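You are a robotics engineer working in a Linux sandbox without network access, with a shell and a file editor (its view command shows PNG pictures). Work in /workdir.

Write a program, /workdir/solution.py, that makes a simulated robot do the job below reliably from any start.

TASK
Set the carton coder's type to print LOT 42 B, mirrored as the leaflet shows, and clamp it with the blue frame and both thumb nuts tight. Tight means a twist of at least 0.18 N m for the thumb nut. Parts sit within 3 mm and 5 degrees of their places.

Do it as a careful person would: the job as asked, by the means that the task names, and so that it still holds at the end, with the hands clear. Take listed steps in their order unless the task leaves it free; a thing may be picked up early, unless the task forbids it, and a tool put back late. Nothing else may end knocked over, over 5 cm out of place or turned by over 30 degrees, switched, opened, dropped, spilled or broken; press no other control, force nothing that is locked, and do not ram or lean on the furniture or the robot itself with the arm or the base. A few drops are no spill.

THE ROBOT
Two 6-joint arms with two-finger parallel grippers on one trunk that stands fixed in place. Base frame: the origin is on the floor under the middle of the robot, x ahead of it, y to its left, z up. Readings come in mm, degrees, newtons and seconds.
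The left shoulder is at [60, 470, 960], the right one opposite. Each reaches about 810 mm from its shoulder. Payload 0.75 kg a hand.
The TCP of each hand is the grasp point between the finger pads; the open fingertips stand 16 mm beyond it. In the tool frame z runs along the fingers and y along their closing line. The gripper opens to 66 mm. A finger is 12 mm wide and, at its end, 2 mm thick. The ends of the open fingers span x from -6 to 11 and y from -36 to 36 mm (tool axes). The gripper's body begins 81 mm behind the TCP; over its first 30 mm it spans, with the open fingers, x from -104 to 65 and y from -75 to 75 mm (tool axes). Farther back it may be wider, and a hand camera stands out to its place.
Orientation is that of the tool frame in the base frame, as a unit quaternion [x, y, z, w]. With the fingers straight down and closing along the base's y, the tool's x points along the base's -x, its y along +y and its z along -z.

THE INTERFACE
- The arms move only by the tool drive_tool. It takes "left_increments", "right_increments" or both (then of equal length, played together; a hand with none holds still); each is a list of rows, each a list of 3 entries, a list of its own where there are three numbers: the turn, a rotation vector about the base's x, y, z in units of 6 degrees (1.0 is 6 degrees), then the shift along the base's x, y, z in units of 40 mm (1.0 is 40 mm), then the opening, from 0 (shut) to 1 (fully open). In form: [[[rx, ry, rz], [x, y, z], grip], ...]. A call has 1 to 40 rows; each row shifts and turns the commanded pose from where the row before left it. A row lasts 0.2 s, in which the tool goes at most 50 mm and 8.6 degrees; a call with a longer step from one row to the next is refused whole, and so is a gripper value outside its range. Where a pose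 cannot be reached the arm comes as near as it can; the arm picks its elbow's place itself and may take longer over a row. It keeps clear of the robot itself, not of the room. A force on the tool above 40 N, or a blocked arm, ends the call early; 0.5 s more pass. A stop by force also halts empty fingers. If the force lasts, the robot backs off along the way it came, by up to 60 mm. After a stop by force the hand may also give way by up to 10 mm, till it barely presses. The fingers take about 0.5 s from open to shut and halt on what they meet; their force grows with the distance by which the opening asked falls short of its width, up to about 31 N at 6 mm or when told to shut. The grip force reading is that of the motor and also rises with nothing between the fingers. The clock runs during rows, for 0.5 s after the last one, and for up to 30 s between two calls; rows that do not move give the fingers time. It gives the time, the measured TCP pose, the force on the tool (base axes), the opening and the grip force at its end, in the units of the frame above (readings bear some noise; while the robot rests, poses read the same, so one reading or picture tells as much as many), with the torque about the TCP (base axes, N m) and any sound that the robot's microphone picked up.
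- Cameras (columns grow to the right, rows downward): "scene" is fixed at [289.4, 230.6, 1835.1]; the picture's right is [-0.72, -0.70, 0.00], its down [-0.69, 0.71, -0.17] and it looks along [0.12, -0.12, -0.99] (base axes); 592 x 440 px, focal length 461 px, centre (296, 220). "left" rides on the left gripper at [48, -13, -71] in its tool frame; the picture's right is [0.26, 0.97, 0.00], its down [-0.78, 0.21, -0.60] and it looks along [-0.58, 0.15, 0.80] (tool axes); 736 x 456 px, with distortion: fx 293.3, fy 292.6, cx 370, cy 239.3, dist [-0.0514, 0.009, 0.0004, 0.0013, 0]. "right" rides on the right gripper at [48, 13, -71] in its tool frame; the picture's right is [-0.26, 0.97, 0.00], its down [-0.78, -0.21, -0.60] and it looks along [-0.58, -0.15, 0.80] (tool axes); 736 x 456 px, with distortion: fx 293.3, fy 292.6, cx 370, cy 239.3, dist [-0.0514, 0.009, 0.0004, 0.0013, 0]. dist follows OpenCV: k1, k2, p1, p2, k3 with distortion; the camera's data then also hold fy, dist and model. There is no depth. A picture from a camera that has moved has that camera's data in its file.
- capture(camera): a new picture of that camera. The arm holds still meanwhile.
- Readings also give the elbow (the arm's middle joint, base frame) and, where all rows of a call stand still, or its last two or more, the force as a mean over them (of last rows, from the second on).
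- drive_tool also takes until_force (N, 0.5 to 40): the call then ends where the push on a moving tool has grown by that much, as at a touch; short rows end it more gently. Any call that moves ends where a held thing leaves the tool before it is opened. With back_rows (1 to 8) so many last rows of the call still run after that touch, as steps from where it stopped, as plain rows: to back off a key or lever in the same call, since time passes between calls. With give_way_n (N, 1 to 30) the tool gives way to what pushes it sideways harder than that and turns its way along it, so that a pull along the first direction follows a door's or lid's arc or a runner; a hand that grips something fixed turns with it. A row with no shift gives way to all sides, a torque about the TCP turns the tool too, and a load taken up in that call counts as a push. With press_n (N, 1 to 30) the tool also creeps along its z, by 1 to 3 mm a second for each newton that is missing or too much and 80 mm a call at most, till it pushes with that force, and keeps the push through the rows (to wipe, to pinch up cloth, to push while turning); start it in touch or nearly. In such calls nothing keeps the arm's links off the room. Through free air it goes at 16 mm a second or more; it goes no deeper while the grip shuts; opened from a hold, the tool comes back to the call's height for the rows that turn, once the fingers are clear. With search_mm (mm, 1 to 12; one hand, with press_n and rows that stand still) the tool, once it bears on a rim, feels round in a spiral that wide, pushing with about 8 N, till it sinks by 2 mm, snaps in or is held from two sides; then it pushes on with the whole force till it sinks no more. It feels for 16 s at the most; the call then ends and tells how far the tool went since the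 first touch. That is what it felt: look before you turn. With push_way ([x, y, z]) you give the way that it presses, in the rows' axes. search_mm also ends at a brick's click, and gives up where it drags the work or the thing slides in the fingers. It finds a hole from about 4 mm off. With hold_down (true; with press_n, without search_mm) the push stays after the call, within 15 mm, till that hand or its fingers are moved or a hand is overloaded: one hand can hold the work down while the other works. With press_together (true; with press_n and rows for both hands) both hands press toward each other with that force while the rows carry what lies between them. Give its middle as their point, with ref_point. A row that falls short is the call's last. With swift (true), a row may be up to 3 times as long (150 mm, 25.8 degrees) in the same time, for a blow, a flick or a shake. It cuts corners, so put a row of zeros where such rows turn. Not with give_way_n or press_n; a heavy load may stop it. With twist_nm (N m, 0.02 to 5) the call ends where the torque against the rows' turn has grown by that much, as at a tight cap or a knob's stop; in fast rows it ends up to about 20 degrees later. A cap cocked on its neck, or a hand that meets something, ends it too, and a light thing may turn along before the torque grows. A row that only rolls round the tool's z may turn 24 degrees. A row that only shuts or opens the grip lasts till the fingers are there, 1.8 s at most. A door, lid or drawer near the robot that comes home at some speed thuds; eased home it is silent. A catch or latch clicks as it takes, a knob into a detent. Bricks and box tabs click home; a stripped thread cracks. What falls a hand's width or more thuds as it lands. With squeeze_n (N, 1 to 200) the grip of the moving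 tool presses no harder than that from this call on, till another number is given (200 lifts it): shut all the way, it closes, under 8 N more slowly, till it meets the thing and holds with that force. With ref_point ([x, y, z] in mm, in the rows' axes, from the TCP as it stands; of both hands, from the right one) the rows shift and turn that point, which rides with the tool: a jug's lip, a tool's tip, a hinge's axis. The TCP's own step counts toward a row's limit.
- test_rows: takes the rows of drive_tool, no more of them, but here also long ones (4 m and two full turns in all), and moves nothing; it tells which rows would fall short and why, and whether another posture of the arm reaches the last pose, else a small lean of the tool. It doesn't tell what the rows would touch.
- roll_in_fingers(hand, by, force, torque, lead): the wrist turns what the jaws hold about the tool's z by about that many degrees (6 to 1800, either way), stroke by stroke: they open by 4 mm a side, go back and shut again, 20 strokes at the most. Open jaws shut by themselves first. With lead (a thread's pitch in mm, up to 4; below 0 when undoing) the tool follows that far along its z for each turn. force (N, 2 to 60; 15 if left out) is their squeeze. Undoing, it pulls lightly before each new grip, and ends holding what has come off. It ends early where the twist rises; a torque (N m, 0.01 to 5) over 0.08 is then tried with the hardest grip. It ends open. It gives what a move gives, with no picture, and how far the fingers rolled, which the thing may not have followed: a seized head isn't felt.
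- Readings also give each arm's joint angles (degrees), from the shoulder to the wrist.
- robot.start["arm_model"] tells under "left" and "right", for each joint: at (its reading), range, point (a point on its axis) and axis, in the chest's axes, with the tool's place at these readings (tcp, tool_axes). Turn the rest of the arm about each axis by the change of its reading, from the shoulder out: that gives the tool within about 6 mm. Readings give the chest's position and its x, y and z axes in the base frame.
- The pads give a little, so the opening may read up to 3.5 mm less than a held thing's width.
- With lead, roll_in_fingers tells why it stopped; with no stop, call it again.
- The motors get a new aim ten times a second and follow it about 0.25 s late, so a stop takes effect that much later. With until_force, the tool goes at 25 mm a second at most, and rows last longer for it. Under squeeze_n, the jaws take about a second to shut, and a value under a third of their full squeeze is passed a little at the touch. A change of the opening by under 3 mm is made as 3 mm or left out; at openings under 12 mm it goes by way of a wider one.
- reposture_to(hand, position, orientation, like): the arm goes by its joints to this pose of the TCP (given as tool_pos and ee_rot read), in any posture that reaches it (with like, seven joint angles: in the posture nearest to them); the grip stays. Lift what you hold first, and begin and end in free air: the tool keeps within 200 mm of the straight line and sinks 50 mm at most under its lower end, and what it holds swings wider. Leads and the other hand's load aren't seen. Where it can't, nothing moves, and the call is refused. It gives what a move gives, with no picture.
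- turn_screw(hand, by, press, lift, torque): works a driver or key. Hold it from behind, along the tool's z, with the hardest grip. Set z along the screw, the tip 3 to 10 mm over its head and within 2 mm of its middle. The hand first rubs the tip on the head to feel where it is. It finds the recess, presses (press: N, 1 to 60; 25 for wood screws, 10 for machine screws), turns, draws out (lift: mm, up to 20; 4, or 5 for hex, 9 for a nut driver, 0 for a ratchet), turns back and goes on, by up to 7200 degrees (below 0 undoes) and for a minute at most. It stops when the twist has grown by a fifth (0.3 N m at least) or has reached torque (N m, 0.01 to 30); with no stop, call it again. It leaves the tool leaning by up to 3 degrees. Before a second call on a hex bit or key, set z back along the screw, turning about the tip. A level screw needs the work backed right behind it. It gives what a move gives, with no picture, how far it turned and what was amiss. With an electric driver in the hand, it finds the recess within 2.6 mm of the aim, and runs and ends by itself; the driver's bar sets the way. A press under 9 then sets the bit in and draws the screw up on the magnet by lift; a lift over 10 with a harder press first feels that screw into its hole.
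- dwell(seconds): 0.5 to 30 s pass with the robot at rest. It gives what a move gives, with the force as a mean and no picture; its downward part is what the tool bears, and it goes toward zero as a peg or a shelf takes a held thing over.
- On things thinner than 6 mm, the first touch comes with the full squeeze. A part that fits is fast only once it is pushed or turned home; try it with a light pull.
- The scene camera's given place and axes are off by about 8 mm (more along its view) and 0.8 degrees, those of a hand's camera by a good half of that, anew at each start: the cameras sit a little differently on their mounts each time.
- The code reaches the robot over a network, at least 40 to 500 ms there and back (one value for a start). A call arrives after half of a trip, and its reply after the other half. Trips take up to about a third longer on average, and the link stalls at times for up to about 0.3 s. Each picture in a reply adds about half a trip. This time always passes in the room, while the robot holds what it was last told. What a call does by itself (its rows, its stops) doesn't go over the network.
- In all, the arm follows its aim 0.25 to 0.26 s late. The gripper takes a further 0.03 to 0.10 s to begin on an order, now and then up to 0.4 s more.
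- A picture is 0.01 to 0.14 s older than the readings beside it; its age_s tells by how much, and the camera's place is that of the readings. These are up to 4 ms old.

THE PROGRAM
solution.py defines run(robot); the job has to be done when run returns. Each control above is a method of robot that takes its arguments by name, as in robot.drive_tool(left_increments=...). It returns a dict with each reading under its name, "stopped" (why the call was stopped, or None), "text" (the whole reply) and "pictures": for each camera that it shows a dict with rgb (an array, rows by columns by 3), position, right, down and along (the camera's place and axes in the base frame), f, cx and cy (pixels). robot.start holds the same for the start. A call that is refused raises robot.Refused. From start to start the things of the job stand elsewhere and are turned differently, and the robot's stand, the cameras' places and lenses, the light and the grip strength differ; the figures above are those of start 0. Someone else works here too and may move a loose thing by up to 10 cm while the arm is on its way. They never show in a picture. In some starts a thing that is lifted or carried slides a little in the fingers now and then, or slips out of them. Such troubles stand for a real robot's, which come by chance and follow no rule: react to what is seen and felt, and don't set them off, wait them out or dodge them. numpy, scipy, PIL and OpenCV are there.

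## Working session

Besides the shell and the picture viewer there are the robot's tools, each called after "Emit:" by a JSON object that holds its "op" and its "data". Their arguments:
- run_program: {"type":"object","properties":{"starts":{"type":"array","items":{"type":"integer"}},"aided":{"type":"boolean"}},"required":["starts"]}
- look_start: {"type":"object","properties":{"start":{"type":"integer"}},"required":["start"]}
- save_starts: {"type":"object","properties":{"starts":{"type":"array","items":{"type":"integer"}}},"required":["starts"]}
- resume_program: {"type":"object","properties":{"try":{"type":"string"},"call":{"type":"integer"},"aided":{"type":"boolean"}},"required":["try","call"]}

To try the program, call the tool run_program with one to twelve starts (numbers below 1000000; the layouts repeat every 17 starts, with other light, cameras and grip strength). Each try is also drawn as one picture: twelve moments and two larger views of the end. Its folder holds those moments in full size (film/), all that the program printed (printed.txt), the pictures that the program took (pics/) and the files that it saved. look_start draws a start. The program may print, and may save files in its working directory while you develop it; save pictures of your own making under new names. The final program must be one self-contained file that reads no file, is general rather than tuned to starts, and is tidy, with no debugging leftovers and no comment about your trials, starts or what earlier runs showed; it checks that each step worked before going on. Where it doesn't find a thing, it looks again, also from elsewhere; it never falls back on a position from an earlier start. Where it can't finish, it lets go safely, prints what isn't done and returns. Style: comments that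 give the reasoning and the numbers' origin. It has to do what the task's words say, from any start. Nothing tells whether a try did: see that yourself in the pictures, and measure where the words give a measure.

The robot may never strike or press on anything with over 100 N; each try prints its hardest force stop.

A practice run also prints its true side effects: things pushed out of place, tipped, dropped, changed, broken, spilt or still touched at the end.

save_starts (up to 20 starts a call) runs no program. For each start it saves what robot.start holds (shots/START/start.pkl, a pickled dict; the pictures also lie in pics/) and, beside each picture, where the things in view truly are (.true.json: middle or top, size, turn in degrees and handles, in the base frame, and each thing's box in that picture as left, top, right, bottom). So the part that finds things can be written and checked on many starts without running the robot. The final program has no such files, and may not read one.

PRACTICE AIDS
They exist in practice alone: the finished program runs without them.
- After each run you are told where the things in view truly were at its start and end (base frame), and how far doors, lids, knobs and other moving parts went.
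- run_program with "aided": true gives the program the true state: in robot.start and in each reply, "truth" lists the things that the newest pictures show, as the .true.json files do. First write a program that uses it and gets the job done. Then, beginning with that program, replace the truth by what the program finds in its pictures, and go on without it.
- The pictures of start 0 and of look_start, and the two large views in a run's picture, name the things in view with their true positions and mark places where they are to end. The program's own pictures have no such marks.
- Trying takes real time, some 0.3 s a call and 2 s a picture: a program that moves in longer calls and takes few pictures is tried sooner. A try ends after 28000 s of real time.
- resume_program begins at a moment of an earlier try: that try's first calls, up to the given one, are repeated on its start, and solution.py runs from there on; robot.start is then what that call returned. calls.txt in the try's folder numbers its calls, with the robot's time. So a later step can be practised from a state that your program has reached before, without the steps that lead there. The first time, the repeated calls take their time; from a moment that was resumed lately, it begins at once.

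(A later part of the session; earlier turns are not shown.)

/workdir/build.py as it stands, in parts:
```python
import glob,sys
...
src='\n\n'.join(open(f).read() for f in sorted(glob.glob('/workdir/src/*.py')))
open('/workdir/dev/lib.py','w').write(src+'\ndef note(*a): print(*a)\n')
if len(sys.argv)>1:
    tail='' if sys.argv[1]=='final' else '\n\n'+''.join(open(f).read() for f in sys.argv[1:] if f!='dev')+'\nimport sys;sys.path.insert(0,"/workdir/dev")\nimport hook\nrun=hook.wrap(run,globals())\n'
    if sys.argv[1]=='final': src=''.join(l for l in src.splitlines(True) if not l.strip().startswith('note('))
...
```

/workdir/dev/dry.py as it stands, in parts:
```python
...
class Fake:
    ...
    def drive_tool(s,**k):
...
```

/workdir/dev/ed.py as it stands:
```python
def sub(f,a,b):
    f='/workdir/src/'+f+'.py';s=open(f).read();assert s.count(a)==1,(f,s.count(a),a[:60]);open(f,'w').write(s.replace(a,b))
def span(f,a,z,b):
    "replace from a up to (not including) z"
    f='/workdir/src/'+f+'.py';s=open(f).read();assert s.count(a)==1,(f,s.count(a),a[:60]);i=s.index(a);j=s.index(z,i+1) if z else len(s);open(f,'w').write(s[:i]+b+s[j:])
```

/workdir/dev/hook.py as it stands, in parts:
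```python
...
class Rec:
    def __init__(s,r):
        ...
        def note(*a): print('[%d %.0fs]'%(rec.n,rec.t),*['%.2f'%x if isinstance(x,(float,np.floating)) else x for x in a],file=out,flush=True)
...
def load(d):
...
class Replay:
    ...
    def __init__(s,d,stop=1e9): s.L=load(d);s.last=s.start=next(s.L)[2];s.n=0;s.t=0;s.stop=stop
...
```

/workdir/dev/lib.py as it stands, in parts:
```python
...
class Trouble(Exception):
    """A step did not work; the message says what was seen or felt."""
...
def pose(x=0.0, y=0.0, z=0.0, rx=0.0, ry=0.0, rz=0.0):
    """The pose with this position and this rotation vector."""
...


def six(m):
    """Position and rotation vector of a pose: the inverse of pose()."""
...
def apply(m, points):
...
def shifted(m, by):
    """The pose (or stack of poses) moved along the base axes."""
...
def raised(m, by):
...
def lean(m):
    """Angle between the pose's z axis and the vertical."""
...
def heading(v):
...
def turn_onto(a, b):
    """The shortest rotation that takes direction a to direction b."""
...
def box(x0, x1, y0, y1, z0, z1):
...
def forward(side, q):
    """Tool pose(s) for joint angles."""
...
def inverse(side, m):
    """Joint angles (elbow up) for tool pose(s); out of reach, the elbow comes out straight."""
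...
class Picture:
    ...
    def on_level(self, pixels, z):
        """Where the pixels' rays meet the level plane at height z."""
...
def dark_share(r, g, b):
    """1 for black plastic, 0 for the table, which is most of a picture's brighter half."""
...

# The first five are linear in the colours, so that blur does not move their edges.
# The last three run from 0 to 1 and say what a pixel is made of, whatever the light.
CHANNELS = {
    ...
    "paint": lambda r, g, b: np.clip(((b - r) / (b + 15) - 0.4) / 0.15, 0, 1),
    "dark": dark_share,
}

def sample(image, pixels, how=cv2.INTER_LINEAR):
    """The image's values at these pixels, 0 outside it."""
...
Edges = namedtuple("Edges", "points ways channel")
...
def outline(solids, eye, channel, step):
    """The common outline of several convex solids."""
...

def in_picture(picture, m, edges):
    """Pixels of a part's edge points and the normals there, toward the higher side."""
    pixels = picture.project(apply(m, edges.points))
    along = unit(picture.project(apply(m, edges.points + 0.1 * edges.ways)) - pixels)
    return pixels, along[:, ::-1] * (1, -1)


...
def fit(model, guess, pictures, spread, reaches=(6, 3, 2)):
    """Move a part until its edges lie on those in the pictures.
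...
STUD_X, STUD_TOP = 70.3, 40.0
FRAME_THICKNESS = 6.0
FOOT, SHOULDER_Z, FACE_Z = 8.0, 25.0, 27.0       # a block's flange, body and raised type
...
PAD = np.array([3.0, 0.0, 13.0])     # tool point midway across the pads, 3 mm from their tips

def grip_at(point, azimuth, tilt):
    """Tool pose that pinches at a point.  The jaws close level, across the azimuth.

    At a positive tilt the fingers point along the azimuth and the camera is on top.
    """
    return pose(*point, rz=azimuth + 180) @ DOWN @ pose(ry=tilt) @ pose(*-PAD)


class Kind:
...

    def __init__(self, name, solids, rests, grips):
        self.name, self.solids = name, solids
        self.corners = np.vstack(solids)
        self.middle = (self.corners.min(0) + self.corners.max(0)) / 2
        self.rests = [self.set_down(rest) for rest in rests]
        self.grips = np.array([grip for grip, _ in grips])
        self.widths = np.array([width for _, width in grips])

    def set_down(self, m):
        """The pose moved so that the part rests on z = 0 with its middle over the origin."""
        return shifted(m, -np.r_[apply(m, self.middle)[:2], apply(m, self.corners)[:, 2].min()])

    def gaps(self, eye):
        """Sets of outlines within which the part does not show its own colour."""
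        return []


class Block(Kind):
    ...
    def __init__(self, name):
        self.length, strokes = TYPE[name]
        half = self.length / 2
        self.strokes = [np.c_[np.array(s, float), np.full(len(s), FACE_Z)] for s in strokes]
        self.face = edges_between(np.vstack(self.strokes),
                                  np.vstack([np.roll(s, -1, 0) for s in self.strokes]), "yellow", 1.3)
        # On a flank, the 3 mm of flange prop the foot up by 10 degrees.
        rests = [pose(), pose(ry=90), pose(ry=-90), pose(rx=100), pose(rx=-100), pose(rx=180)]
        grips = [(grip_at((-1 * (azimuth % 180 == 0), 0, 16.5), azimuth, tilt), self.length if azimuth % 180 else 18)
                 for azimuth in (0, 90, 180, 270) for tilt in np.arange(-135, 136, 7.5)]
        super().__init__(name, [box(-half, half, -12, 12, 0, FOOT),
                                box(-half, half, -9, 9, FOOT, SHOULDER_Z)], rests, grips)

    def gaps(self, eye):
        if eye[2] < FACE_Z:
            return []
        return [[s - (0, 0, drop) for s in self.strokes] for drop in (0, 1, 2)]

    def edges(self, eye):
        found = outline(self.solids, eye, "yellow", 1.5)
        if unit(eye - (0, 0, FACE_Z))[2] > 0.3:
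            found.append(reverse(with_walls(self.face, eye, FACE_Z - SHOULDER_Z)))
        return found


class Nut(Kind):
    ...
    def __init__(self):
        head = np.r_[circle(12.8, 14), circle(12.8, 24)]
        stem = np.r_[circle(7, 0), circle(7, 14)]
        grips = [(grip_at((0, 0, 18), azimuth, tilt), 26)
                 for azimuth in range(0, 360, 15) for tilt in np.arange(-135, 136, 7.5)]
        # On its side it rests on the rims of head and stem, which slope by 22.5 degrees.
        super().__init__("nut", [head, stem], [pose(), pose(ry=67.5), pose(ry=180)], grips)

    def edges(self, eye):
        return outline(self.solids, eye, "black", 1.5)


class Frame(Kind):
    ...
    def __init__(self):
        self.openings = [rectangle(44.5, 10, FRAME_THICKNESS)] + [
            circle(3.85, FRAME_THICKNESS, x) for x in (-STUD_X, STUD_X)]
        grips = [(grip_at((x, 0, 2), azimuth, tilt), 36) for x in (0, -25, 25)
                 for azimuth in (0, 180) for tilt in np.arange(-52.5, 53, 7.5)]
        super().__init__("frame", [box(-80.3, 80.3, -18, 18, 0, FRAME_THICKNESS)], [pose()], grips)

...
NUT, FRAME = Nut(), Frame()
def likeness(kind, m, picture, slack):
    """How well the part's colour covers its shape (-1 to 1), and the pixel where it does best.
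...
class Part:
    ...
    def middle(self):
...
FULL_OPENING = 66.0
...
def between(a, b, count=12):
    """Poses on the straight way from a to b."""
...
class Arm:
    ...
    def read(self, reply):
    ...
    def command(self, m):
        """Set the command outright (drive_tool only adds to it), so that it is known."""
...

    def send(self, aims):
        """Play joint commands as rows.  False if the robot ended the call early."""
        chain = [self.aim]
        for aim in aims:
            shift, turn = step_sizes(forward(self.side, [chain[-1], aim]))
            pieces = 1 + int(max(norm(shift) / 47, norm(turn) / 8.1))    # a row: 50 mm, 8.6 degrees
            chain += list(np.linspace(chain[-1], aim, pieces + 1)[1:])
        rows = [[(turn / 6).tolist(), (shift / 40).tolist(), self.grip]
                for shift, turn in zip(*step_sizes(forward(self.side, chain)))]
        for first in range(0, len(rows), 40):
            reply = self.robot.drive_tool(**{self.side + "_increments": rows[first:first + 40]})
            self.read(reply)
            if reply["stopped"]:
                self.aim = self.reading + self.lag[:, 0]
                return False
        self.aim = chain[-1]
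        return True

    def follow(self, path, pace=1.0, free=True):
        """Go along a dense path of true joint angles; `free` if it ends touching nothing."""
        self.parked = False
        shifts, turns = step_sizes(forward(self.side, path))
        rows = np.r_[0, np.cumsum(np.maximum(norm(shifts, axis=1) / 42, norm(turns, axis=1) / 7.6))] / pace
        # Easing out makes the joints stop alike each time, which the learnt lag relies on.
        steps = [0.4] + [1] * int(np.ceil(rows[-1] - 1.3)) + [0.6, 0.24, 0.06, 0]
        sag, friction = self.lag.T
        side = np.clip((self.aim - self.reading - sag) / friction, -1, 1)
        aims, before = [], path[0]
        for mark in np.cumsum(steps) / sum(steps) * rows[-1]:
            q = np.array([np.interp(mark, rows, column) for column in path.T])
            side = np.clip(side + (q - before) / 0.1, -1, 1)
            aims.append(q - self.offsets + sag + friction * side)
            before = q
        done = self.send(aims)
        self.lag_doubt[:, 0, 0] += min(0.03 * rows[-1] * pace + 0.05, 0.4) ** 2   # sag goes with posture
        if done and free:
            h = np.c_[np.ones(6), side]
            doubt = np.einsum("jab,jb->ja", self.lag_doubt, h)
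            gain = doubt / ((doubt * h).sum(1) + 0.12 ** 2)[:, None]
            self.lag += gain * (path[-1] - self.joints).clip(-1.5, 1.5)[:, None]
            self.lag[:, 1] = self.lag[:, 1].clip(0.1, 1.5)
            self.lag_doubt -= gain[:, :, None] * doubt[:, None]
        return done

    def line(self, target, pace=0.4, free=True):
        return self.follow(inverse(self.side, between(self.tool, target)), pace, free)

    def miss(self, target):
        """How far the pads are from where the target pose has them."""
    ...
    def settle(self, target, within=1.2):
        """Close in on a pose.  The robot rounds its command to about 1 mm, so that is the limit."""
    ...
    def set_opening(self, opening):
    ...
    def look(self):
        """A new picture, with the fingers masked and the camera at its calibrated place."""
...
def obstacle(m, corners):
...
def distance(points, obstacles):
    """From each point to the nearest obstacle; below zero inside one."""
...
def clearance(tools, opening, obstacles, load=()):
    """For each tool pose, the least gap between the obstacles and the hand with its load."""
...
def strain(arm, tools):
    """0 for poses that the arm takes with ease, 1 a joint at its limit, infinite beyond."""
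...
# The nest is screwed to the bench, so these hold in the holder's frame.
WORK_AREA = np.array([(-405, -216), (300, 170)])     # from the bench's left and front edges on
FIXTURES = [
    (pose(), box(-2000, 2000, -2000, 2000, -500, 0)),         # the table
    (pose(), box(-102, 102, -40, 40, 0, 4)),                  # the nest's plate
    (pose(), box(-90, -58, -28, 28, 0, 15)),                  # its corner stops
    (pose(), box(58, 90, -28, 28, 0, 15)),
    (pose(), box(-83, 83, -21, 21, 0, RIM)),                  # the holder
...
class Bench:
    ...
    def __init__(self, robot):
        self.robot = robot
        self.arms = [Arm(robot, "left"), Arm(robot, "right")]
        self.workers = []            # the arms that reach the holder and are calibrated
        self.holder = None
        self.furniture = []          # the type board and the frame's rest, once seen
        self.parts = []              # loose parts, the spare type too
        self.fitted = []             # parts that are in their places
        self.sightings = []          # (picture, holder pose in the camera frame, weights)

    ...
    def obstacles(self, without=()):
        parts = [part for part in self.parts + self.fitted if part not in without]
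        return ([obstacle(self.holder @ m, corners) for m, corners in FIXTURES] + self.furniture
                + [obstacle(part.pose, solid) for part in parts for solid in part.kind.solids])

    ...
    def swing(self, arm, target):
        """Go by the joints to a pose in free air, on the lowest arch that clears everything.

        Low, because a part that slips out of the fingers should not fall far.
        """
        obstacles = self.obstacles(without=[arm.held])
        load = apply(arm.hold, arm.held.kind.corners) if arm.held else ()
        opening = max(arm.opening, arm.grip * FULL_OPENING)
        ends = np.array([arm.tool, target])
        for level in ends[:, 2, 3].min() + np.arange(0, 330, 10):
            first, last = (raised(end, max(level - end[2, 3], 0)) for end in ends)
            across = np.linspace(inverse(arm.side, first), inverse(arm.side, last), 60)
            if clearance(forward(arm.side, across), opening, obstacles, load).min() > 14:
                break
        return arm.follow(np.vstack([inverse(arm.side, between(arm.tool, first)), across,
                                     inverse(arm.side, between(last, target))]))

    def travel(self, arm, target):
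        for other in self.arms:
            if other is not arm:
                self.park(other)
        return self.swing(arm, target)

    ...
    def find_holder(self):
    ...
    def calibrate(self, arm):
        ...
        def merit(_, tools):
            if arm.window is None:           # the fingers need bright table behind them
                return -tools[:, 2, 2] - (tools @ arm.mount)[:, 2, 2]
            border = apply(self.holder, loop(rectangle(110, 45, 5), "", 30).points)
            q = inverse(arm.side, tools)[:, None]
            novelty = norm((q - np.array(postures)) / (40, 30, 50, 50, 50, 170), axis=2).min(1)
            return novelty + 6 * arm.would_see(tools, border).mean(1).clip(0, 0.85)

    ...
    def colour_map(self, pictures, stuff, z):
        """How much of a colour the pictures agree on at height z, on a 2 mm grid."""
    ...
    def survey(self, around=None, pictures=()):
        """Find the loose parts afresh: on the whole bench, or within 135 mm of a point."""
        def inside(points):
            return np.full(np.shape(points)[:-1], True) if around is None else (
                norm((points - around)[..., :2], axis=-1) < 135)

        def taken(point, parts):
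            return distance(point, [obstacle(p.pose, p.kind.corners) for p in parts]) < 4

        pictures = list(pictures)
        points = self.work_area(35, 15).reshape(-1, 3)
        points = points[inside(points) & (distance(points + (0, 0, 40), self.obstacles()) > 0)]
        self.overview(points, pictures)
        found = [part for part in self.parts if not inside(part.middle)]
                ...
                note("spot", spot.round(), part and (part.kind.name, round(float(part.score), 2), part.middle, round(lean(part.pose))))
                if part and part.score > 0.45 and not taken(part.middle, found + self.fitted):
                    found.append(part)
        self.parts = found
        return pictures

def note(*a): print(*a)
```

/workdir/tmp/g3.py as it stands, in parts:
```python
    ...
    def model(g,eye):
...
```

```bash
cd /workdir && cat > tmp/e1.py <<'EOF'
import sys;sys.path.insert(0,'dev')
from ed import *
sub('b_vision','''# The first five are linear in the colours, so that blur does not move their edges.
# The last three run''','''# The first four are linear in the colours, so that blur does not move their edges.
# The others run''')
sub('b_vision','''    "dark": dark_share,
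''','''    "dark": lambda r, g, b: dark_share(r, g, b) * np.clip((0.3 - abs(r - b) / (g + 40)) / 0.1, 0, 1),
    "bare": lambda r, g, b: (1 - dark_share(r, g, b)) * (abs(r - b) < 0.25 * g),
''')
sub('b_vision','''def in_picture(''','''def moved(model, m):
    """The same model of edges in a frame in which the part has pose m."""
    return lambda eye: [Edges(apply(m, edges.points), edges.ways @ m[:3, :3].T, edges.channel)
                        for edges in model(apply(inv(m), eye))]


def in_picture(''')
sub('c_parts','''def grip_at(''','''TILTS = np.arange(-150, 151, 7.5)


def grip_at(''')
span('c_parts','''    def __init__(self, name, solids, rests, grips):''','''    def set_down''','''    def __init__(self, name, solids, rests, azimuths):
        self.name, self.solids = name, solids
        self.corners = np.vstack(solids)
        self.middle = (self.corners.min(0) + self.corners.max(0)) / 2
        self.rests = [self.set_down(rest) for rest in rests]
        self.grips, self.widths = map(np.array, zip(*(
            self.grip(azimuth, tilt) for azimuth in azimuths for tilt in TILTS)))

''')
span('c_parts','''        grips = [(grip_at((-1 *''','''    def gaps(self, eye):
        if eye''','''        super().__init__(name, [box(-half, half, -12, 12, 0, FOOT),
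                                box(-half, half, -9, 9, FOOT, SHOULDER_Z)], rests, (0, 90, 180, 270))

    def grip(self, azimuth, tilt):
        """Leaning fingers reach past the middle, so that they overhang the next block less."""
        ahead = 3.5 * np.sin(np.radians(2 * np.clip(tilt, -90, 90)))
        point = apply(pose(rz=azimuth), (ahead, 0, 17.5 if abs(tilt) < 60 else 16))
        return grip_at(point, azimuth, tilt), self.length if azimuth % 180 else 18

''')
span('c_parts','''        grips = [(grip_at((0, 0, 18)''','''    def edges(self, eye):
        return outline(self.solids, eye, "black"''','''        # On its side it rests on the rims of head and stem, which slope by 22.5 degrees.
        super().__init__("nut", [head, stem], [pose(), pose(ry=67.5), pose(ry=180)], range(0, 360, 15))

    def grip(self, azimuth, tilt):
        return grip_at((0, 0, 18), azimuth, tilt), 25.6

''')
span('c_parts','''        grips = [(grip_at((x, 0, 2)''','''    def gaps(self, eye):
        return [self.openings]''','''        super().__init__("frame", [box(-80.3, 80.3, -18, 18, 0, FRAME_THICKNESS)], [pose()], (0, 180))

    def grip(self, azimuth, tilt):
        """The fingertips' lower corner is level with the frame's underside."""
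        t = np.radians(tilt)
        return grip_at((0, 0, 3 * np.cos(t) + 5 * abs(np.sin(t))), azimuth, tilt), 36

''')
span('d_arm','''    def send(self, aims):''','''        chain = [self.aim]''','''    def send(self, aims, **options):
        """Play joint commands as rows."""
''')
span('d_arm','''            reply = self.robot.drive_tool(''','''    def follow''','''            reply = self.robot.drive_tool(**{self.side + "_increments": rows[first:first + 40]}, **options)
            self.read(reply)
            if reply["stopped"]:
                self.command(forward(self.side, self.reading + self.lag[:, 0]))
                raise Trouble(f"the {self.side} arm was stopped ({reply['stopped']})")
        self.aim = chain[-1]

''')
sub('d_arm','done = self.send(aims)','self.send(aims)')
sub('d_arm','if done and free:','if free:')
sub('d_arm','''        return done

''','''
''')
sub('d_arm','''        return self.follow(inverse(self.side, between''','''        self.follow(inverse(self.side, between''')
sub('e_bench','''        return arm.follow(np.vstack([inverse(arm.side, between(arm.tool, first)), across,
                                     inverse(''','''        arm.follow(np.vstack([inverse(arm.side, between(arm.tool, first)), across,
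                              inverse(''')
sub('e_bench','        return self.swing(arm, target)','        self.swing(arm, target)')
sub('e_bench','''        self.furniture = []          # the type board and the frame's rest, once seen
''','''        self.room = None             # over the work area: the distance to anything but bare table
''')
sub('e_bench',''' for m, corners in FIXTURES] + self.furniture
''',''' for m, corners in FIXTURES]
''')
sub('e_bench','(300, 170)','(330, 170)')
sub('e_bench','(q - np.array(postures))','(q - np.array(postures or [arm.joints]))')
sub('e_bench','''        self.parts = found
''','''        self.parts = found
        if around is None:
            bare = self.colour_map(pictures, "bare", 4)[1] > 0.6
            self.room = 2 * cv2.distanceTransform(np.pad(np.uint8(bare), 1), cv2.DIST_L2, 5)[1:-1, 1:-1]
''')
sub('e_bench','part.score > 0.45 and','part.score > (0.58 if part.kind is NUT else 0.35) and')
EOF
python3 tmp/e1.py
cat > src/f_hand.py <<'EOF'
# ---------------------------------------------------------------- picking and carrying

HOVER = 32.0         # height of a last look: the fingertips just clear a standing block
PLAY = 13.0          # the jaws open by this much more than the part is wide
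REGRIP = 2.0         # what putting a part down and taking it anew costs, in units of strain


class Handler(Bench):
    """Picks parts up and carries them, putting them down on the way where one grip won't do."""

    def grip_costs(self, part, poses):
        """How awkward each grip is with the part at each pose: an array (poses, arms, grips)."""
        tools = poses[:, None] @ part.kind.grips
        slant = 180 - lean(tools)
        costs = np.stack([(strain(arm, tools) + strain(arm, raised(tools, HOVER))) / 2 + (slant / 55) ** 2
                          for arm in self.workers], 1)
        possible = np.isfinite(costs).any(1) & (slant < 61) & (abs(tools[..., 2, 1]) < 0.4)
        gaps = np.full(possible.shape, -np.inf)
        for width in set(part.kind.widths):
            these = possible & (part.kind.widths == width)
            gaps[these] = clearance(tools[these], width + PLAY, self.obstacles(without=[part]))
        return costs + np.where(gaps > 0, 2 * (1 - gaps.clip(0, 6) / 6) ** 2, np.inf)[:, None]

    def resting_places(self, part):
        """Poses in which the part could be put down on bare table, in front of the pen's row."""
        rests = part.kind.rests[:1] if lean(part.pose) < 30 else part.kind.rests
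        local = np.array([pose(x, y, rz=yaw) @ rest for x in range(-360, 181, 45) for y in range(-185, 86, 45)
                          for rest in rests
                          for yaw in ([0] if part.kind is NUT and abs(rest[2, 2]) > 0.9 else range(0, 360, 30))])
        corners = np.r_[part.kind.corners, [part.kind.middle]] @ np.swapaxes(local[:, :3, :3], 1, 2) + local[:, None, :3, 3]
        others = [obstacle(other.pose, other.kind.corners) for other in self.parts if other is not part]
        room = np.minimum(sample(self.room, (corners[..., :2] - WORK_AREA[0]) / 2),
                          distance(apply(self.holder, corners), others))
        return self.holder @ local[room.min(1) > 16]

    def plan(self, part, final):
        """The cheapest way to get the part into one of the final grips (costs by arm and grip).

        Returns the arm, its grip, and the tool pose to put the part down at, or None if
        that grip is a final one.
        """
        taking = self.grip_costs(part, part.pose[None])[0]
        onward = final
        if (taking + final).min() > REGRIP:
            places = self.resting_places(part)
            there = self.grip_costs(part, places)
            # A part that is let go leaning by up to 22 degrees falls onto its rest by itself.
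            order = np.arange(len(part.kind.grips))
            nearby = (order + np.arange(-3, 4)[:, None]).clip(0, order[-1])
            leaning = there[..., nearby] + 0.15 * np.arange(-3, 4)[:, None] ** 2
            for _ in range(3):
                rest = (there + onward).min((1, 2), initial=np.inf)
                detours = leaning.min(2) + REGRIP + rest[:, None, None]
                onward = np.minimum(final, detours.min(0, initial=np.inf))
        total = taking + onward
        a, g = np.unravel_index(total.argmin(), total.shape)
        note("plan", part.kind.name, self.workers[a].side, g // len(TILTS), TILTS[g % len(TILTS)], taking[a, g], onward[a, g], final.min())
        if np.isinf(total[a, g]):
            raise Trouble(f"no grip brings the {part.kind.name} to its place")
        if onward[a, g] == final[a, g]:
            return self.workers[a], g, None
        place = detours[:, a, g].argmin()
        return self.workers[a], g, places[place] @ part.kind.grips[nearby[leaning[place, a, :, g].argmin(), g]]

    def fetch(self, part, final):
        """Get the part into one of the final grips.  Returns the arm that holds it."""
        for _ in range(5):
            arm, grip, stopover = self.plan(part, final)
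            self.pick(arm, part, grip)
            if stopover is None:
                return arm
            self.put_down(arm, stopover)
        raise Trouble(f"the {part.kind.name} does not come into a grip that fits it")

    def measure(self, part, picture, slack=8):
        """Update a part's pose from a near picture."""
        _, pixel = likeness(part.kind, part.pose, picture, slack)
        guess = shifted(part.pose, picture.on_level(pixel, part.middle[2])[0] - part.middle)
        found = max((fit(part.kind.edges, m, [picture], (2, 2, 1, 1, 1, 3), (8, 4, 2)) for m in (guess, part.pose)),
                    key=lambda f: f.count)
        cover = likeness(part.kind, found.pose, picture, 1)[0]
        note("measure", part.kind.name, found.share, found.count, cover, six(inv(part.pose) @ found.pose))
        if found.share < 0.4 or cover < 0.2:
            self.parts.remove(part)
            raise Trouble(f"the {part.kind.name} is not where it was")
        part.pose = found.pose

    def pick(self, arm, part, index):
        grip, width = part.kind.grips[index], part.kind.widths[index]
        arm.grip = 1.0
        self.travel(arm, raised(part.pose @ grip, HOVER + 10))
        self.measure(part, arm.look())
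        target = part.pose @ grip
        arm.grip = (width + PLAY) / FULL_OPENING
        arm.line(raised(target, 18))
        arm.settle(raised(target, 18), 2.5)
        arm.line(target, 0.2, free=part.kind is not FRAME)
        note("at grip", arm.miss(target))
        if part.kind is not FRAME:
            arm.settle(target, 1.6)
        arm.set_opening(0)
        note("shut", arm.miss(target), arm.opening, width)
        if not width - 4.5 < arm.opening < width + 1.5:
            raise Trouble(f"the jaws shut to {arm.opening:.0f} mm on the {part.kind.name}, not to {width:.0f}")
        # The jaws centre and square the part; along the pads it stays where it was.
        x, _, z, _, pitch, _ = six(pose(*-PAD) @ inv(arm.tool) @ target @ pose(*PAD))
        arm.held, arm.hold = part, pose(*PAD) @ pose(x, 0, z, ry=pitch) @ pose(*-PAD) @ inv(grip)
        arm.line(raised(arm.tool, HOVER), 0.3)
        self.check_hold(arm, arm.look())

    def check_hold(self, arm, picture):
        """Measure how the part sits in the fingers, as it may have slid."""
        kind, pads = arm.held.kind, arm.tool @ pose(*PAD)
        local = pose(*-PAD) @ arm.hold
        found = max((fit(moved(kind.edges, local), pads @ pose(*slide), [picture], (3, 0.7, 3, 1, 4, 1), (10, 5, 3, 2))
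                     for slide in [(0, 0, 0), (0, 0, 4), (4, 0, 0), (-4, 0, 0)]), key=lambda f: f.count)
        note("hold", kind.name, found.share, found.count, six(inv(pads) @ found.pose), arm.opening)
        if arm.opening < 8 or found.share < 0.35:
            raise Trouble(f"the {kind.name} is not in the fingers as it was gripped")
        arm.hold = inv(arm.tool) @ found.pose @ local

    def let_go(self, arm, play=PLAY):
        arm.held.pose = arm.tool @ arm.hold
        arm.held = None
        arm.set_opening(arm.opening + play)
        arm.line(raised(arm.tool, HOVER), 0.3)

    def put_down(self, arm, tool):
        part = arm.held
        tool = raised(tool, self.table - apply(tool @ arm.hold, part.kind.corners)[:, 2].min())
        self.travel(arm, raised(tool, 20))
        arm.line(raised(tool, -3), 0.2, free=False)
        note("put down", arm.miss(tool))
        self.let_go(arm)
        up = part.pose[2, :3]
        if part.kind is NUT:         # it has no front, so turn its axes to those of its rests
            part.pose = part.pose @ pose(rz=heading(-up))
            up = part.pose[2, :3]
        rest = max(part.kind.rests, key=lambda m: m[2, :3] @ up)
        turn = part.pose @ turn_onto(rest[2, :3], up)
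        part.pose = shifted(part.kind.set_down(turn), (*part.middle[:2], self.table))
EOF
cat >> dev/hook.py <<'EOF'
def save(G,obj,f):
    names={id(v):k for k,v in G.items() if isinstance(v,type) and v.__module__ not in('builtins',) and k!='Rotation' or k in('NUT','FRAME','REC')}
    names.update({id(v):'B:'+k for k,v in G['BLOCKS'].items()})
    class P(pickle.Pickler):
        def persistent_id(s,o):
            if isinstance(o,G['Picture']): o.channels={}
            return names.get(id(o))
    P(open(f,'wb')).dump(obj)
def restore(G,run,n):
    import glob
    class U(pickle.Unpickler):
        def persistent_load(s,k): return G['BLOCKS'][k[2:]] if k.startswith('B:') else G.get(k)
    return U(open(sorted(glob.glob(f'/workdir/runs/*{run}'))[-1]+f'/state{n}.pkl','rb')).load()
EOF
python3 - <<'EOF'
s=open('/workdir/dev/hook.py').read()
s=s.replace("        def note(*a): print(","        def note(*a):\n            if isinstance(a[0],str) and a[0]=='STATE': save(G,a[1],'state%d.pkl'%rec.n);a=a[:1]+a[2:]\n            print(")
open('/workdir/dev/hook.py','w').write(s)
EOF
cat > dev/t_nut.py <<'EOF'
def tru(b,name,cam=None):
    r=b.robot.capture(camera=cam) if cam else REC.last
    return [{k:v for k,v in t.items() if k not in('box','name','size')} for t in r.get('truth',[]) if name in t['name']]
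def run(robot):
    b=Handler(robot);b.find_holder()
    b.survey(pictures=[s[0] for s in b.sightings])
    note('STATE',b)
    part=min([p for p in b.parts if p.kind is NUT],key=lambda p:norm(p.middle-b.holder[:3,3]))
    goals=np.array([b.holder@pose(STUD_X,0,STUD_TOP,rz=y) for y in range(0,360,15)])
    costs=b.grip_costs(part,goals)
    arm=b.fetch(part,costs.min(0))
    note('STATE',b)
EOF
python3 build.py dev/t_nut.py && head -5 runs/017_start5/calls.txt
```

```text
1 1.4 s reposture_to
2 3.8 s reposture_to
3 3.9 s capture
4 8.6 s reposture_to
5 8.6 s capture
```

Emit:
{"op": "run_program", "data": {"starts": [3,0], "aided": true}}

```text
start 3: the program crashed; ended at 242 s after 103 calls; force stops 1, the hardest at 40 N; side effects: none; picture: runs/019_start3/film.png
truly, at the start (base frame, mm): letter b type block middle [458.0, 53.0, 764.0], turned 38.0 degrees; figure two type block middle [547.0, 26.0, 764.0], turned -71.0 degrees; figure four type block middle [563.0, 80.0, 764.0], turned -143.0 degrees; word lot type block middle [434.0, 210.0, 764.0], turned 150.0 degrees; clamp frame middle [318.0, -279.0, 765.0], turned -91.0 degrees; thumb nut middle [465.0, 105.0, 762.0], turned 141.0 degrees; thumb nut middle [406.0, -188.0, 762.0], turned -30.0 degrees; leaflet middle [487.0, -500.0, 883.0], turned -143.0 degrees; rear open box tuck flap middle [684.0, -295.0, 922.0], turned to 62.0 degrees (shut 10.0, open 80.0); rear open box lid middle [703.0, -295.0, 866.0], turned to 115.0 degrees (shut 0.0, open 115.0); frame rest middle [318.0, -279.0, 756.0], turned -91.0 degrees; type holder middle [482.0, -179.0, 772.0], turned -98.0 degrees; figure seven type block middle [358.0, -92.0, 772.0], turned -98.0 degrees; rear open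 box left dust flap middle [777.0, -371.0, 828.0], turned to 112.0 degrees (shut 0.0, open 150.0); rear open box right dust flap middle [776.0, -218.0, 828.0], turned to 112.0 degrees (shut 0.0, open 150.0); empty sweet box middle [780.0, -295.0, 783.0], turned 90.0 degrees
truly, at the end (base frame, mm): letter b type block middle [458.0, 53.0, 764.0], turned 38.0 degrees; figure two type block middle [547.0, 26.0, 764.0], turned -71.0 degrees; figure four type block middle [563.0, 80.0, 764.0], turned -143.0 degrees; word lot type block middle [434.0, 210.0, 764.0], turned 150.0 degrees; clamp frame middle [318.0, -279.0, 765.0], turned -91.0 degrees; thumb nut middle [465.0, 105.0, 762.0], turned 141.0 degrees; thumb nut middle [406.0, -188.0, 762.0], turned -30.0 degrees; type holder middle [482.0, -178.0, 772.0], turned -98.0 degrees; figure seven type block middle [358.0, -92.0, 772.0], turned -98.0 degrees; frame rest middle [318.0, -279.0, 756.0], turned -91.0 degrees; figure one type block middle [370.0, -2.0, 772.0], turned -98.0 degrees; rear open box lid middle [703.0, -295.0, 866.0], turned to 115.0 degrees (shut 0.0, open 115.0); type board middle [372.0, 13.0, 754.0], turned -98.0 degrees; rear open box tuck flap middle [684.0, -295.0, 922.0], turned to 62.0 degrees (shut 10.0, open 80.0); marker pen middle [631.0, 51.0, 759.0], turned 0.0 degrees; packing slip middle [723.0, -45.0, 751.0], turned 87.0 degrees
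truly, parts that move: rear open box tuck flap turns from 10 (shut) to 80 (open) degrees: 62 at the start, 62 to 62 on the way, 62 at the end; rear open box lid turns from 0 (shut) to 115 (open) degrees: 115 at the start, 115 to 115 on the way, 115 at the end; rear open box left dust flap turns from 0 (shut) to 150 (open) degrees: 112 at the start, 112 to 112 on the way, 112 at the end; rear open box right dust flap turns from 0 (shut) to 150 (open) degrees: 112 at the start, 112 to 112 on the way, 112 at the end
Traceback (most recent call last):
  File "/workdir/dev/hook.py", line 30, in run2
    return run(rec)
  File "solution.py", line 1330, in run
    arm=b.fetch(part,costs.min(0))
  File "solution.py", line 1245, in fetch
    self.pick(arm, part, grip)
    ~~~~~~~~~^^^^^^^^^^^^^^^^^
  File "solution.py", line 1272, in pick
    arm.settle(raised(target, 18), 2.5)
    ~~~~~~~~~~^^^^^^^^^^^^^^^^^^^^^^^^^
  File "solution.py", line 706, in settle
    self.line(target)
    ~~~~~~~~~^^^^^^^^
  File "solution.py", line 695, in line
    self.follow(inverse(self.side, between(self.tool, target)), pace, free)
    ~~~~~~~~~~~^^^^^^^^^^^^^^^^^^^^^^^^^^^^^^^^^^^^^^^^^^^^^^^^^^^^^^^^^^^^
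  File "solution.py", line 684, in follow
    self.send(aims)
    ~~~~~~~~~^^^^^^
  File "solution.py", line 666, in send
    raise Trouble(f"the {self.side} arm was stopped ({reply['stopped']})")
<run_path>.Trouble: the right arm was stopped (stopped in row 13 (right hand): the force on the tool passed its limit at 40 N (the readings are from after the stop); the commanded pose is now the measured one)

start 0: the program ran to its end; ended at 215 s after 106 calls; force stops 0; side effects: type seven was pushed out of place; coder nut0 is still touched; picture: runs/019_start0/film.png
truly, at the start (base frame, mm): letter b type block middle [330.0, -87.0, 764.0], turned -45.0 degrees; figure two type block middle [431.0, 362.0, 764.0], turned 47.0 degrees; figure four type block middle [455.0, -36.0, 764.0], turned 132.0 degrees; word lot type block middle [528.0, 248.0, 764.0], turned -160.0 degrees; clamp frame middle [395.0, -209.0, 765.0], turned -85.0 degrees; thumb nut middle [454.0, 243.0, 762.0], turned 73.0 degrees; thumb nut middle [526.0, 341.0, 762.0], turned -128.0 degrees; figure one type block middle [392.0, 124.0, 772.0], turned -91.0 degrees; letter a type block middle [395.0, 239.0, 772.0], turned -91.0 degrees; type board middle [392.0, 139.0, 754.0], turned -91.0 degrees; figure seven type block middle [390.0, 33.0, 772.0], turned -91.0 degrees; frame rest middle [395.0, -209.0, 756.0], turned -85.0 degrees; type holder middle [523.0, -39.0, 772.0], turned -91.0 degrees; leaflet middle [564.0, -358.0, 883.0], turned -136.0 degrees; marker pen middle [645.0, 205.0, 759.0], turned 7.0 degrees; marker cap middle [638.0, 257.0, 758.0], turned 7.0 degrees
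truly, at the end (base frame, mm): letter b type block middle [330.0, -87.0, 764.0], turned -45.0 degrees; figure two type block middle [431.0, 362.0, 764.0], turned 47.0 degrees; figure four type block middle [455.0, -36.0, 764.0], turned 132.0 degrees; word lot type block middle [528.0, 248.0, 764.0], turned -160.0 degrees; clamp frame middle [395.0, -209.0, 765.0], turned -85.0 degrees; thumb nut middle [455.0, 247.0, 795.0], turned 74.0 degrees; thumb nut middle [526.0, 341.0, 762.0], turned -128.0 degrees; letter a type block middle [395.0, 239.0, 772.0], turned -91.0 degrees; type board middle [392.0, 139.0, 754.0], turned -91.0 degrees; figure one type block middle [392.0, 124.0, 772.0], turned -91.0 degrees; marker cap middle [638.0, 257.0, 758.0], turned 7.0 degrees; figure seven type block middle [389.0, 49.0, 772.0], turned -35.0 degrees; marker pen middle [645.0, 205.0, 759.0], turned 7.0 degrees; type holder middle [523.0, -39.0, 772.0], turned -91.0 degrees; packing slip middle [747.0, 121.0, 751.0], turned 94.0 degrees; packing slip middle [771.0, 290.0, 751.0], turned 83.0 degrees
truly, parts that move: rear open box tuck flap turns from 10 (shut) to 80 (open) degrees: 62 at the start, 62 to 62 on the way, 62 at the end; rear open box lid turns from 0 (shut) to 115 (open) degrees: 115 at the start, 115 to 115 on the way, 115 at the end; rear open box right dust flap turns from 0 (shut) to 150 (open) degrees: 112 at the start, 112 to 112 on the way, 112 at the end
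```

```bash
cd /workdir && cut -c1-220 runs/019_start3/out.txt; echo; cut -c1-200 runs/019_start0/out.txt; wc -l solution.py
```

```text
[9 13s] holder right 0.99 210 [ 5.03  0.11  0.99 -0.04 -0.49 -1.41] [ 43.  48.  41. -13. 107. -39.]
[11 21s] holder right 0.93 191 [-1.36 -1.52 -0.03 -0.12  0.43  0.53] [ 25.  11. 128.  92.  19.  92.]
[14 33s] holder right 0.97 195 [-0.26 -0.06 -0.55  0.17 -0.38  0.05] [  46.   10.  130. -103.   13.  -88.]
[17 44s] holder right 0.98 208 [-0.14  0.07  0.11  0.07 -0.31 -0.23] [ 42.  31.  95. -13.  26. 156.]
[20 54s] holder right 0.99 203 [ 0.41  0.32  0.2  -0.03 -0.22 -0.12] [  31.   14.  111.   19.   29. -168.]
[22 57s] holder right 0.99 203 [-0.22  0.01  0.1   0.04 -0.12 -0.03] [ 62.  31.  90. -47.  62. -75.]
[25 66s] holder right 0.98 208 [-0.01  0.24 -0.55  0.14 -0.13 -0.04] [ 25.  53.  56.  31.  71. 131.]
[30 76s] holder left 1.00 180 [-0.5   1.15 -2.35  0.72  1.22  0.38] [ -50.   49.   43.  -11.   61. -111.]
[33 86s] holder left 0.94 192 [ 0.24  0.1   0.09  0.53 -0.15 -0.03] [-55.  37.  82.   7.  17. 149.]
[35 88s] holder left 0.97 194 [0.58 0.27 0.33 0.12 0.04 0.06] [-65.  63.  39.  35.  53. 118.]
[37 91s] holder left 0.99 199 [-0.25  0.3   0.51 -0.05  0.12  0.06] [-49.  55.  37. -12.  61. 159.]
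[40 101s] holder left 0.97 202 [-0.11 -0.18  0.14  0.16 -0.03 -0.08] [ -48.   39.   78.  -35.   24. -109.]
[42 103s] holder left 0.95 202 [-0.29 -0.52 -0.17 -0.15  0.07 -0.06] [-40.  49.  59. -45.  48. -85.]
[44 112s] holder left 0.98 207 [-0.28  0.35 -1.01  0.14 -0.15 -0.16] [-64.  41.  75.  44.  32.  92.]
[59 140s] spot [ 320. -278.  762.] ('frame', 0.77, array([ 319.6 , -278.91,  763.91]), 2)
[64 156s] spot [432. 212. 750.] ('LOT', 0.73, array([435.85, 209.66, 763.1 ]), 1)
[68 164s] spot [561.  78. 750.] ('4', 0.8, array([564.18,  79.6 , 762.46]), 1)
[68 164s] spot [460.  47. 750.] ('B', 0.8, array([458.28,  52.48, 762.45]), 0)
[68 164s] spot [544.  24. 750.] ('2', 0.74, array([548.48,  26.19, 765.11]), 3)
[70 174s] spot [392. 108. 750.] ('A', 0.56, array([386.9 , 111.34, 771.34]), 1)
[72 179s] spot [364. -94. 750.] ('7', 0.73, array([359.69, -92.6 , 771.67]), 1)
[74 183s] spot [367.   3. 750.] ('7', 0.67, array([370.58,  -2.52, 767.2 ]), 175)
[74 183s] spot [ 406. -188.  750.] ('nut', 0.76, array([ 408.28, -187.93,  761.38]), 4)
[74 183s] spot [466. 109. 750.] ('nut', 0.74, array([465.34, 105.33, 762.38]), 5)
[76 189s] spot [626.  95. 750.] ('nut', 0.4, array([630.65,  95.83, 755.76]), 4)
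[78 191s] spot [630.  -8. 750.] ('nut', 0.27, array([629.03,  -0.03, 756.53]), 78)
[80 195s] spot [ 274. -120.  750.] ('nut', 0.28, array([ 264.92, -122.32,  755.6 ]), 1)
[82 197s] spot [ 267. -169.  750.] ('nut', 0.21, array([ 257.49, -160.3 ,  769.6 ]), 74)
[84 200s] spot [289.  -7. 750.] ('nut', 0.25, array([279.54,  -1.04, 768.31]), 66)
[86 202s] spot [ 264. -195.  750.] ('nut', 0.19, array([ 253.6 , -184.54,  780.83]), 68)
[86 202s] spot [277. -96. 750.] ('nut', 0.29, array([266.97, -92.16, 759.67]), 179)
[86 202s] spot [280. -74. 750.] ('nut', 0.28, array([269.63, -71.78, 756.52]), 69)
[91 215s] spot [ 234. -415.  750.] ('nut', 0.3, array([ 221.38, -412.92,  762.16]), 67)
[91 215s] spot [470. -78. 750.] ('nut', 0.11, array([470.46, -79.4 , 759.59]), 67)
[91 215s] spot [ 455. -183.  750.] ('nut', 0.21, array([ 453.24, -181.94,  779.66]), 74)
[91 215s] spot [ 464. -117.  750.] ('nut', 0.13, array([ 465.91, -125.93,  753.73]), 63)
[91 215s] spot [ 459. -153.  750.] ('nut', 0.14, array([ 462.4 , -158.18,  752.71]), 70)
[91 215s] spot [466. -57. 750.] ('nut', 0.22, array([474.1 , -51.61, 761.96]), 68)
[93 218s] spot [ 260. -223.  750.] ('nut', 0.36, array([ 248.6 , -225.31,  769.59]), 7)
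[97 224s] spot [317. 199. 750.] ('nut', 0.19, array([310.69, 186.16, 769.16]), 3)
[97 224s] spot [298.  60. 750.] ('nut', 0.24, array([288.08,  60.58, 765.71]), 67)
[97 224s] spot [ 255. -263.  750.] ('nut', 0.34, array([ 243.65, -266.15,  767.33]), 174)
[97 224s] spot [ 250. -302.  750.] ('nut', 0.36, array([ 237.82, -303.6 ,  764.76]), 68)
[97 224s] spot [306. 114. 750.] ('nut', 0.37, array([297.25, 114.95, 768.72]), 68)
[97 224s] STATE
[97 224s] plan nut right 0 0.00 0.01 0.00 0.00
[99 229s] measure nut 0.79 54 0.71 [-0.13  0.69 -0.36  0.55 -0.02  0.35]
[102 241s] REPLY drive_tool stopped in row 13 (right hand): the force on the tool passed its limit at 40 N (the readings are from after the stop); the commanded pose is now the measured one ['stops so far: 1, the hardest
[103 242s] REPLY reposture_to None ['stops so far: 1, the hardest at 40 N']

[9 16s] holder right 0.99 196 [  8.   -12.01   7.54   1.28   1.92   2.63] [39. 38. 63. 18. 55. 95.]
[12 26s] holder right 0.99 190 [-3.89 -7.41 -1.12 -0.39  1.14  1.54] [  57.   28.   99.  -61.   22. -124.]
[14 30s] holder right 0.98 208 [ 0.36 -0.54 -1.43  0.23  0.13  0.21] [ 63.  61.  34. -44.  88. -62.]
[16 34s] holder right 0.98 197 [-0.4  -0.37 -0.41 -0.5  -0.06 -0.03] [  36.   54.   37.   18.   77. -147.]
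[18 36s] holder right 1.00 200 [ 1.14 -0.07  0.44 -0.   -0.3  -0.12] [  44.   32.   79.    5.   40. -143.]
[20 45s] holder right 0.94 200 [ 0.51  0.1   0.29  0.15  0.04 -0.09] [35. 29. 98. 62. 26. 72.]
[22 48s] holder right 0.98 208 [ 0.25  0.25 -0.87  0.47 -0.43 -0.21] [ 56.  55.  37. -11.  68. 119.]
[27 57s] holder left 0.98 205 [-6.92  6.5  -0.93 -1.18  0.71  0.2 ] [-32.  40.  60. -27.  67. -69.]
[29 65s] holder left 0.96 195 [-4.64 -1.29 -4.29 -0.32  0.88  0.15] [-52.  25. 104.  61.  15.  81.]
[31 69s] holder left 0.99 200 [ 0.94  1.62 -0.33  0.36  0.42 -0.03] [-63.  57.  41.  44.  85.  60.]
[33 72s] holder left 1.00 204 [-0.22 -0.1   0.26 -0.16  0.08  0.08] [-43.  32.  79.  -5.  39. 145.]
[35 74s] holder left 0.94 195 [ 0.66  0.49 -0.26 -0.17 -0.16  0.13] [-35.  54.  36. -18.  78. 148.]
[37 83s] holder left 0.97 205 [ 0.4  -0.84  0.08  0.08  0.14 -0.03] [-33.  29.  95. -58.  28. -75.]
[39 86s] holder left 0.91 186 [-0.12  0.14 -0.08  0.23  0.55  0.18] [ -51.   61.   36.    9.   63. -115.]
[53 120s] spot [ 391. -214.  762.] ('frame', 0.86, array([ 391.61, -215.82,  763.96]), 3)
[57 126s] spot [529. 235. 750.] ('LOT', 0.73, array([531.97, 238.35, 763.75]), 1)
[61 134s] spot [335. -89. 750.] ('B', 0.74, array([328.86, -93.4 , 762.55]), 1)
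[61 134s] spot [403. 227. 750.] ('A', 0.57, array([398.65, 231.71, 770.98]), 3)
[63 141s] spot [457. -42. 750.] ('4', 0.78, array([454.86, -44.12, 763.13]), 1)
[67 150s] spot [438. 353. 750.] ('2', 0.75, array([437.56, 353.95, 762.99]), 1)
[67 150s] spot [398.  25. 750.] ('7', 0.62, array([391.15,  25.99, 771.08]), 1)
[71 159s] spot [388. 119. 750.] ('1', 0.47, array([395.3 , 116.58, 778.9 ]), 3)
[71 159s] spot [531. 331. 750.] ('nut', 0.87, array([532.24, 331.5 , 762.03]), 3)
[75 168s] spot [636. 253. 750.] ('nut', 0.46, array([642.16, 254.62, 762.97]), 178)
[75 168s] spot [459. 234. 750.] ('nut', 0.71, array([458.26, 234.1 , 762.9 ]), 2)
[75 168s] spot [639. 237. 750.] ('nut', 0.44, array([645.26, 238.9 , 764.91]), 74)
[77 171s] spot [653. 136. 750.] ('nut', 0.2, array([653.6 , 140.59, 761.01]), 175)
[81 176s] spot [311.  54. 750.] ('nut', 0.28, array([299.43,  48.62, 763.26]), 65)
[81 176s] spot [311.  42. 750.] ('nut', 0.25, array([301.33,  32.86, 767.55]), 67)
[83 179s] spot [315. 140. 750.] ('nut', 0.37, array([302.36, 138.61, 761.74]), 0)
[83 179s] spot [313.  88. 750.] ('nut', 0.27, array([297.71,  98.86, 736.17]), 66)
[83 179s] spot [309.  -2. 750.] ('nut', 0.26, array([300.77,  -7.21, 773.34]), 65)
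[83 179s] spot [495. -56. 750.] ('nut', 0.44, array([492.97, -64.73, 759.96]), 69)
[83 179s] spot [499.  50. 750.] ('nut', 0.43, array([492.28,  55.26, 772.21]), 2)
[83 179s] spot [488. -69. 750.] ('nut', 0.47, array([489.7 , -72.31, 767.11]), 67)
[83 179s] spot [494.  75. 750.] ('nut', 0.46, array([500.71,  74.14, 755.35]), 80)
[83 179s] spot [317. 184. 750.] ('nut', 0.32, array([303.4 , 191.09, 754.61]), 69)
[85 183s] spot [496. -24. 750.] ('nut', 0.31, array([491.25, -29.93, 777.03]), 72)
[85 183s] spot [497.  -8. 750.] ('nut', 0.27, array([491.22, -14.25, 776.09]), 175)
[85 183s] spot [498.  18. 750.] ('nut', 0.4, array([497.85,  20.61, 757.43]), 62)
[89 188s] spot [ 390. -129.  750.] ('nut', 0.01, array([ 382.07, -136.88,  765.13]), 67)
[93 195s] spot [322. 302. 750.] ('nut', 0.33, array([305.  , 300.86, 743.68]), 69)
[93 195s] spot [324. 358. 750.] ('nut', 0.38, array([308.67, 360.55, 758.13]), 1)
[93 195s] spot [555.  48. 750.] ('nut', 0.18, array([556.53,  55.65, 762.99]), 75)
[97 200s] spot [326. 410. 750.] ('nut', 0.3, array([317.52, 412.25, 770.41]), 3)
[97 200s] STATE
[97 200s] plan nut left 0 37.50 0.42 0.52 0.07
[99 205s] measure nut 0.95 57 0.74 [-0.33  0.06  0.25 -0.24 -0.11 -0.45]
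[102 210s] at grip [-1.28 -2.51 -1.  ]
[104 213s] shut [0.9  0.88 0.44] 24.40 25.60
[106 215s] hold nut 0.72 28 [-0.08 -0.04  0.81  0.04  2.28  0.03] 24.40
[106 215s] STATE
1335 solution.py
```

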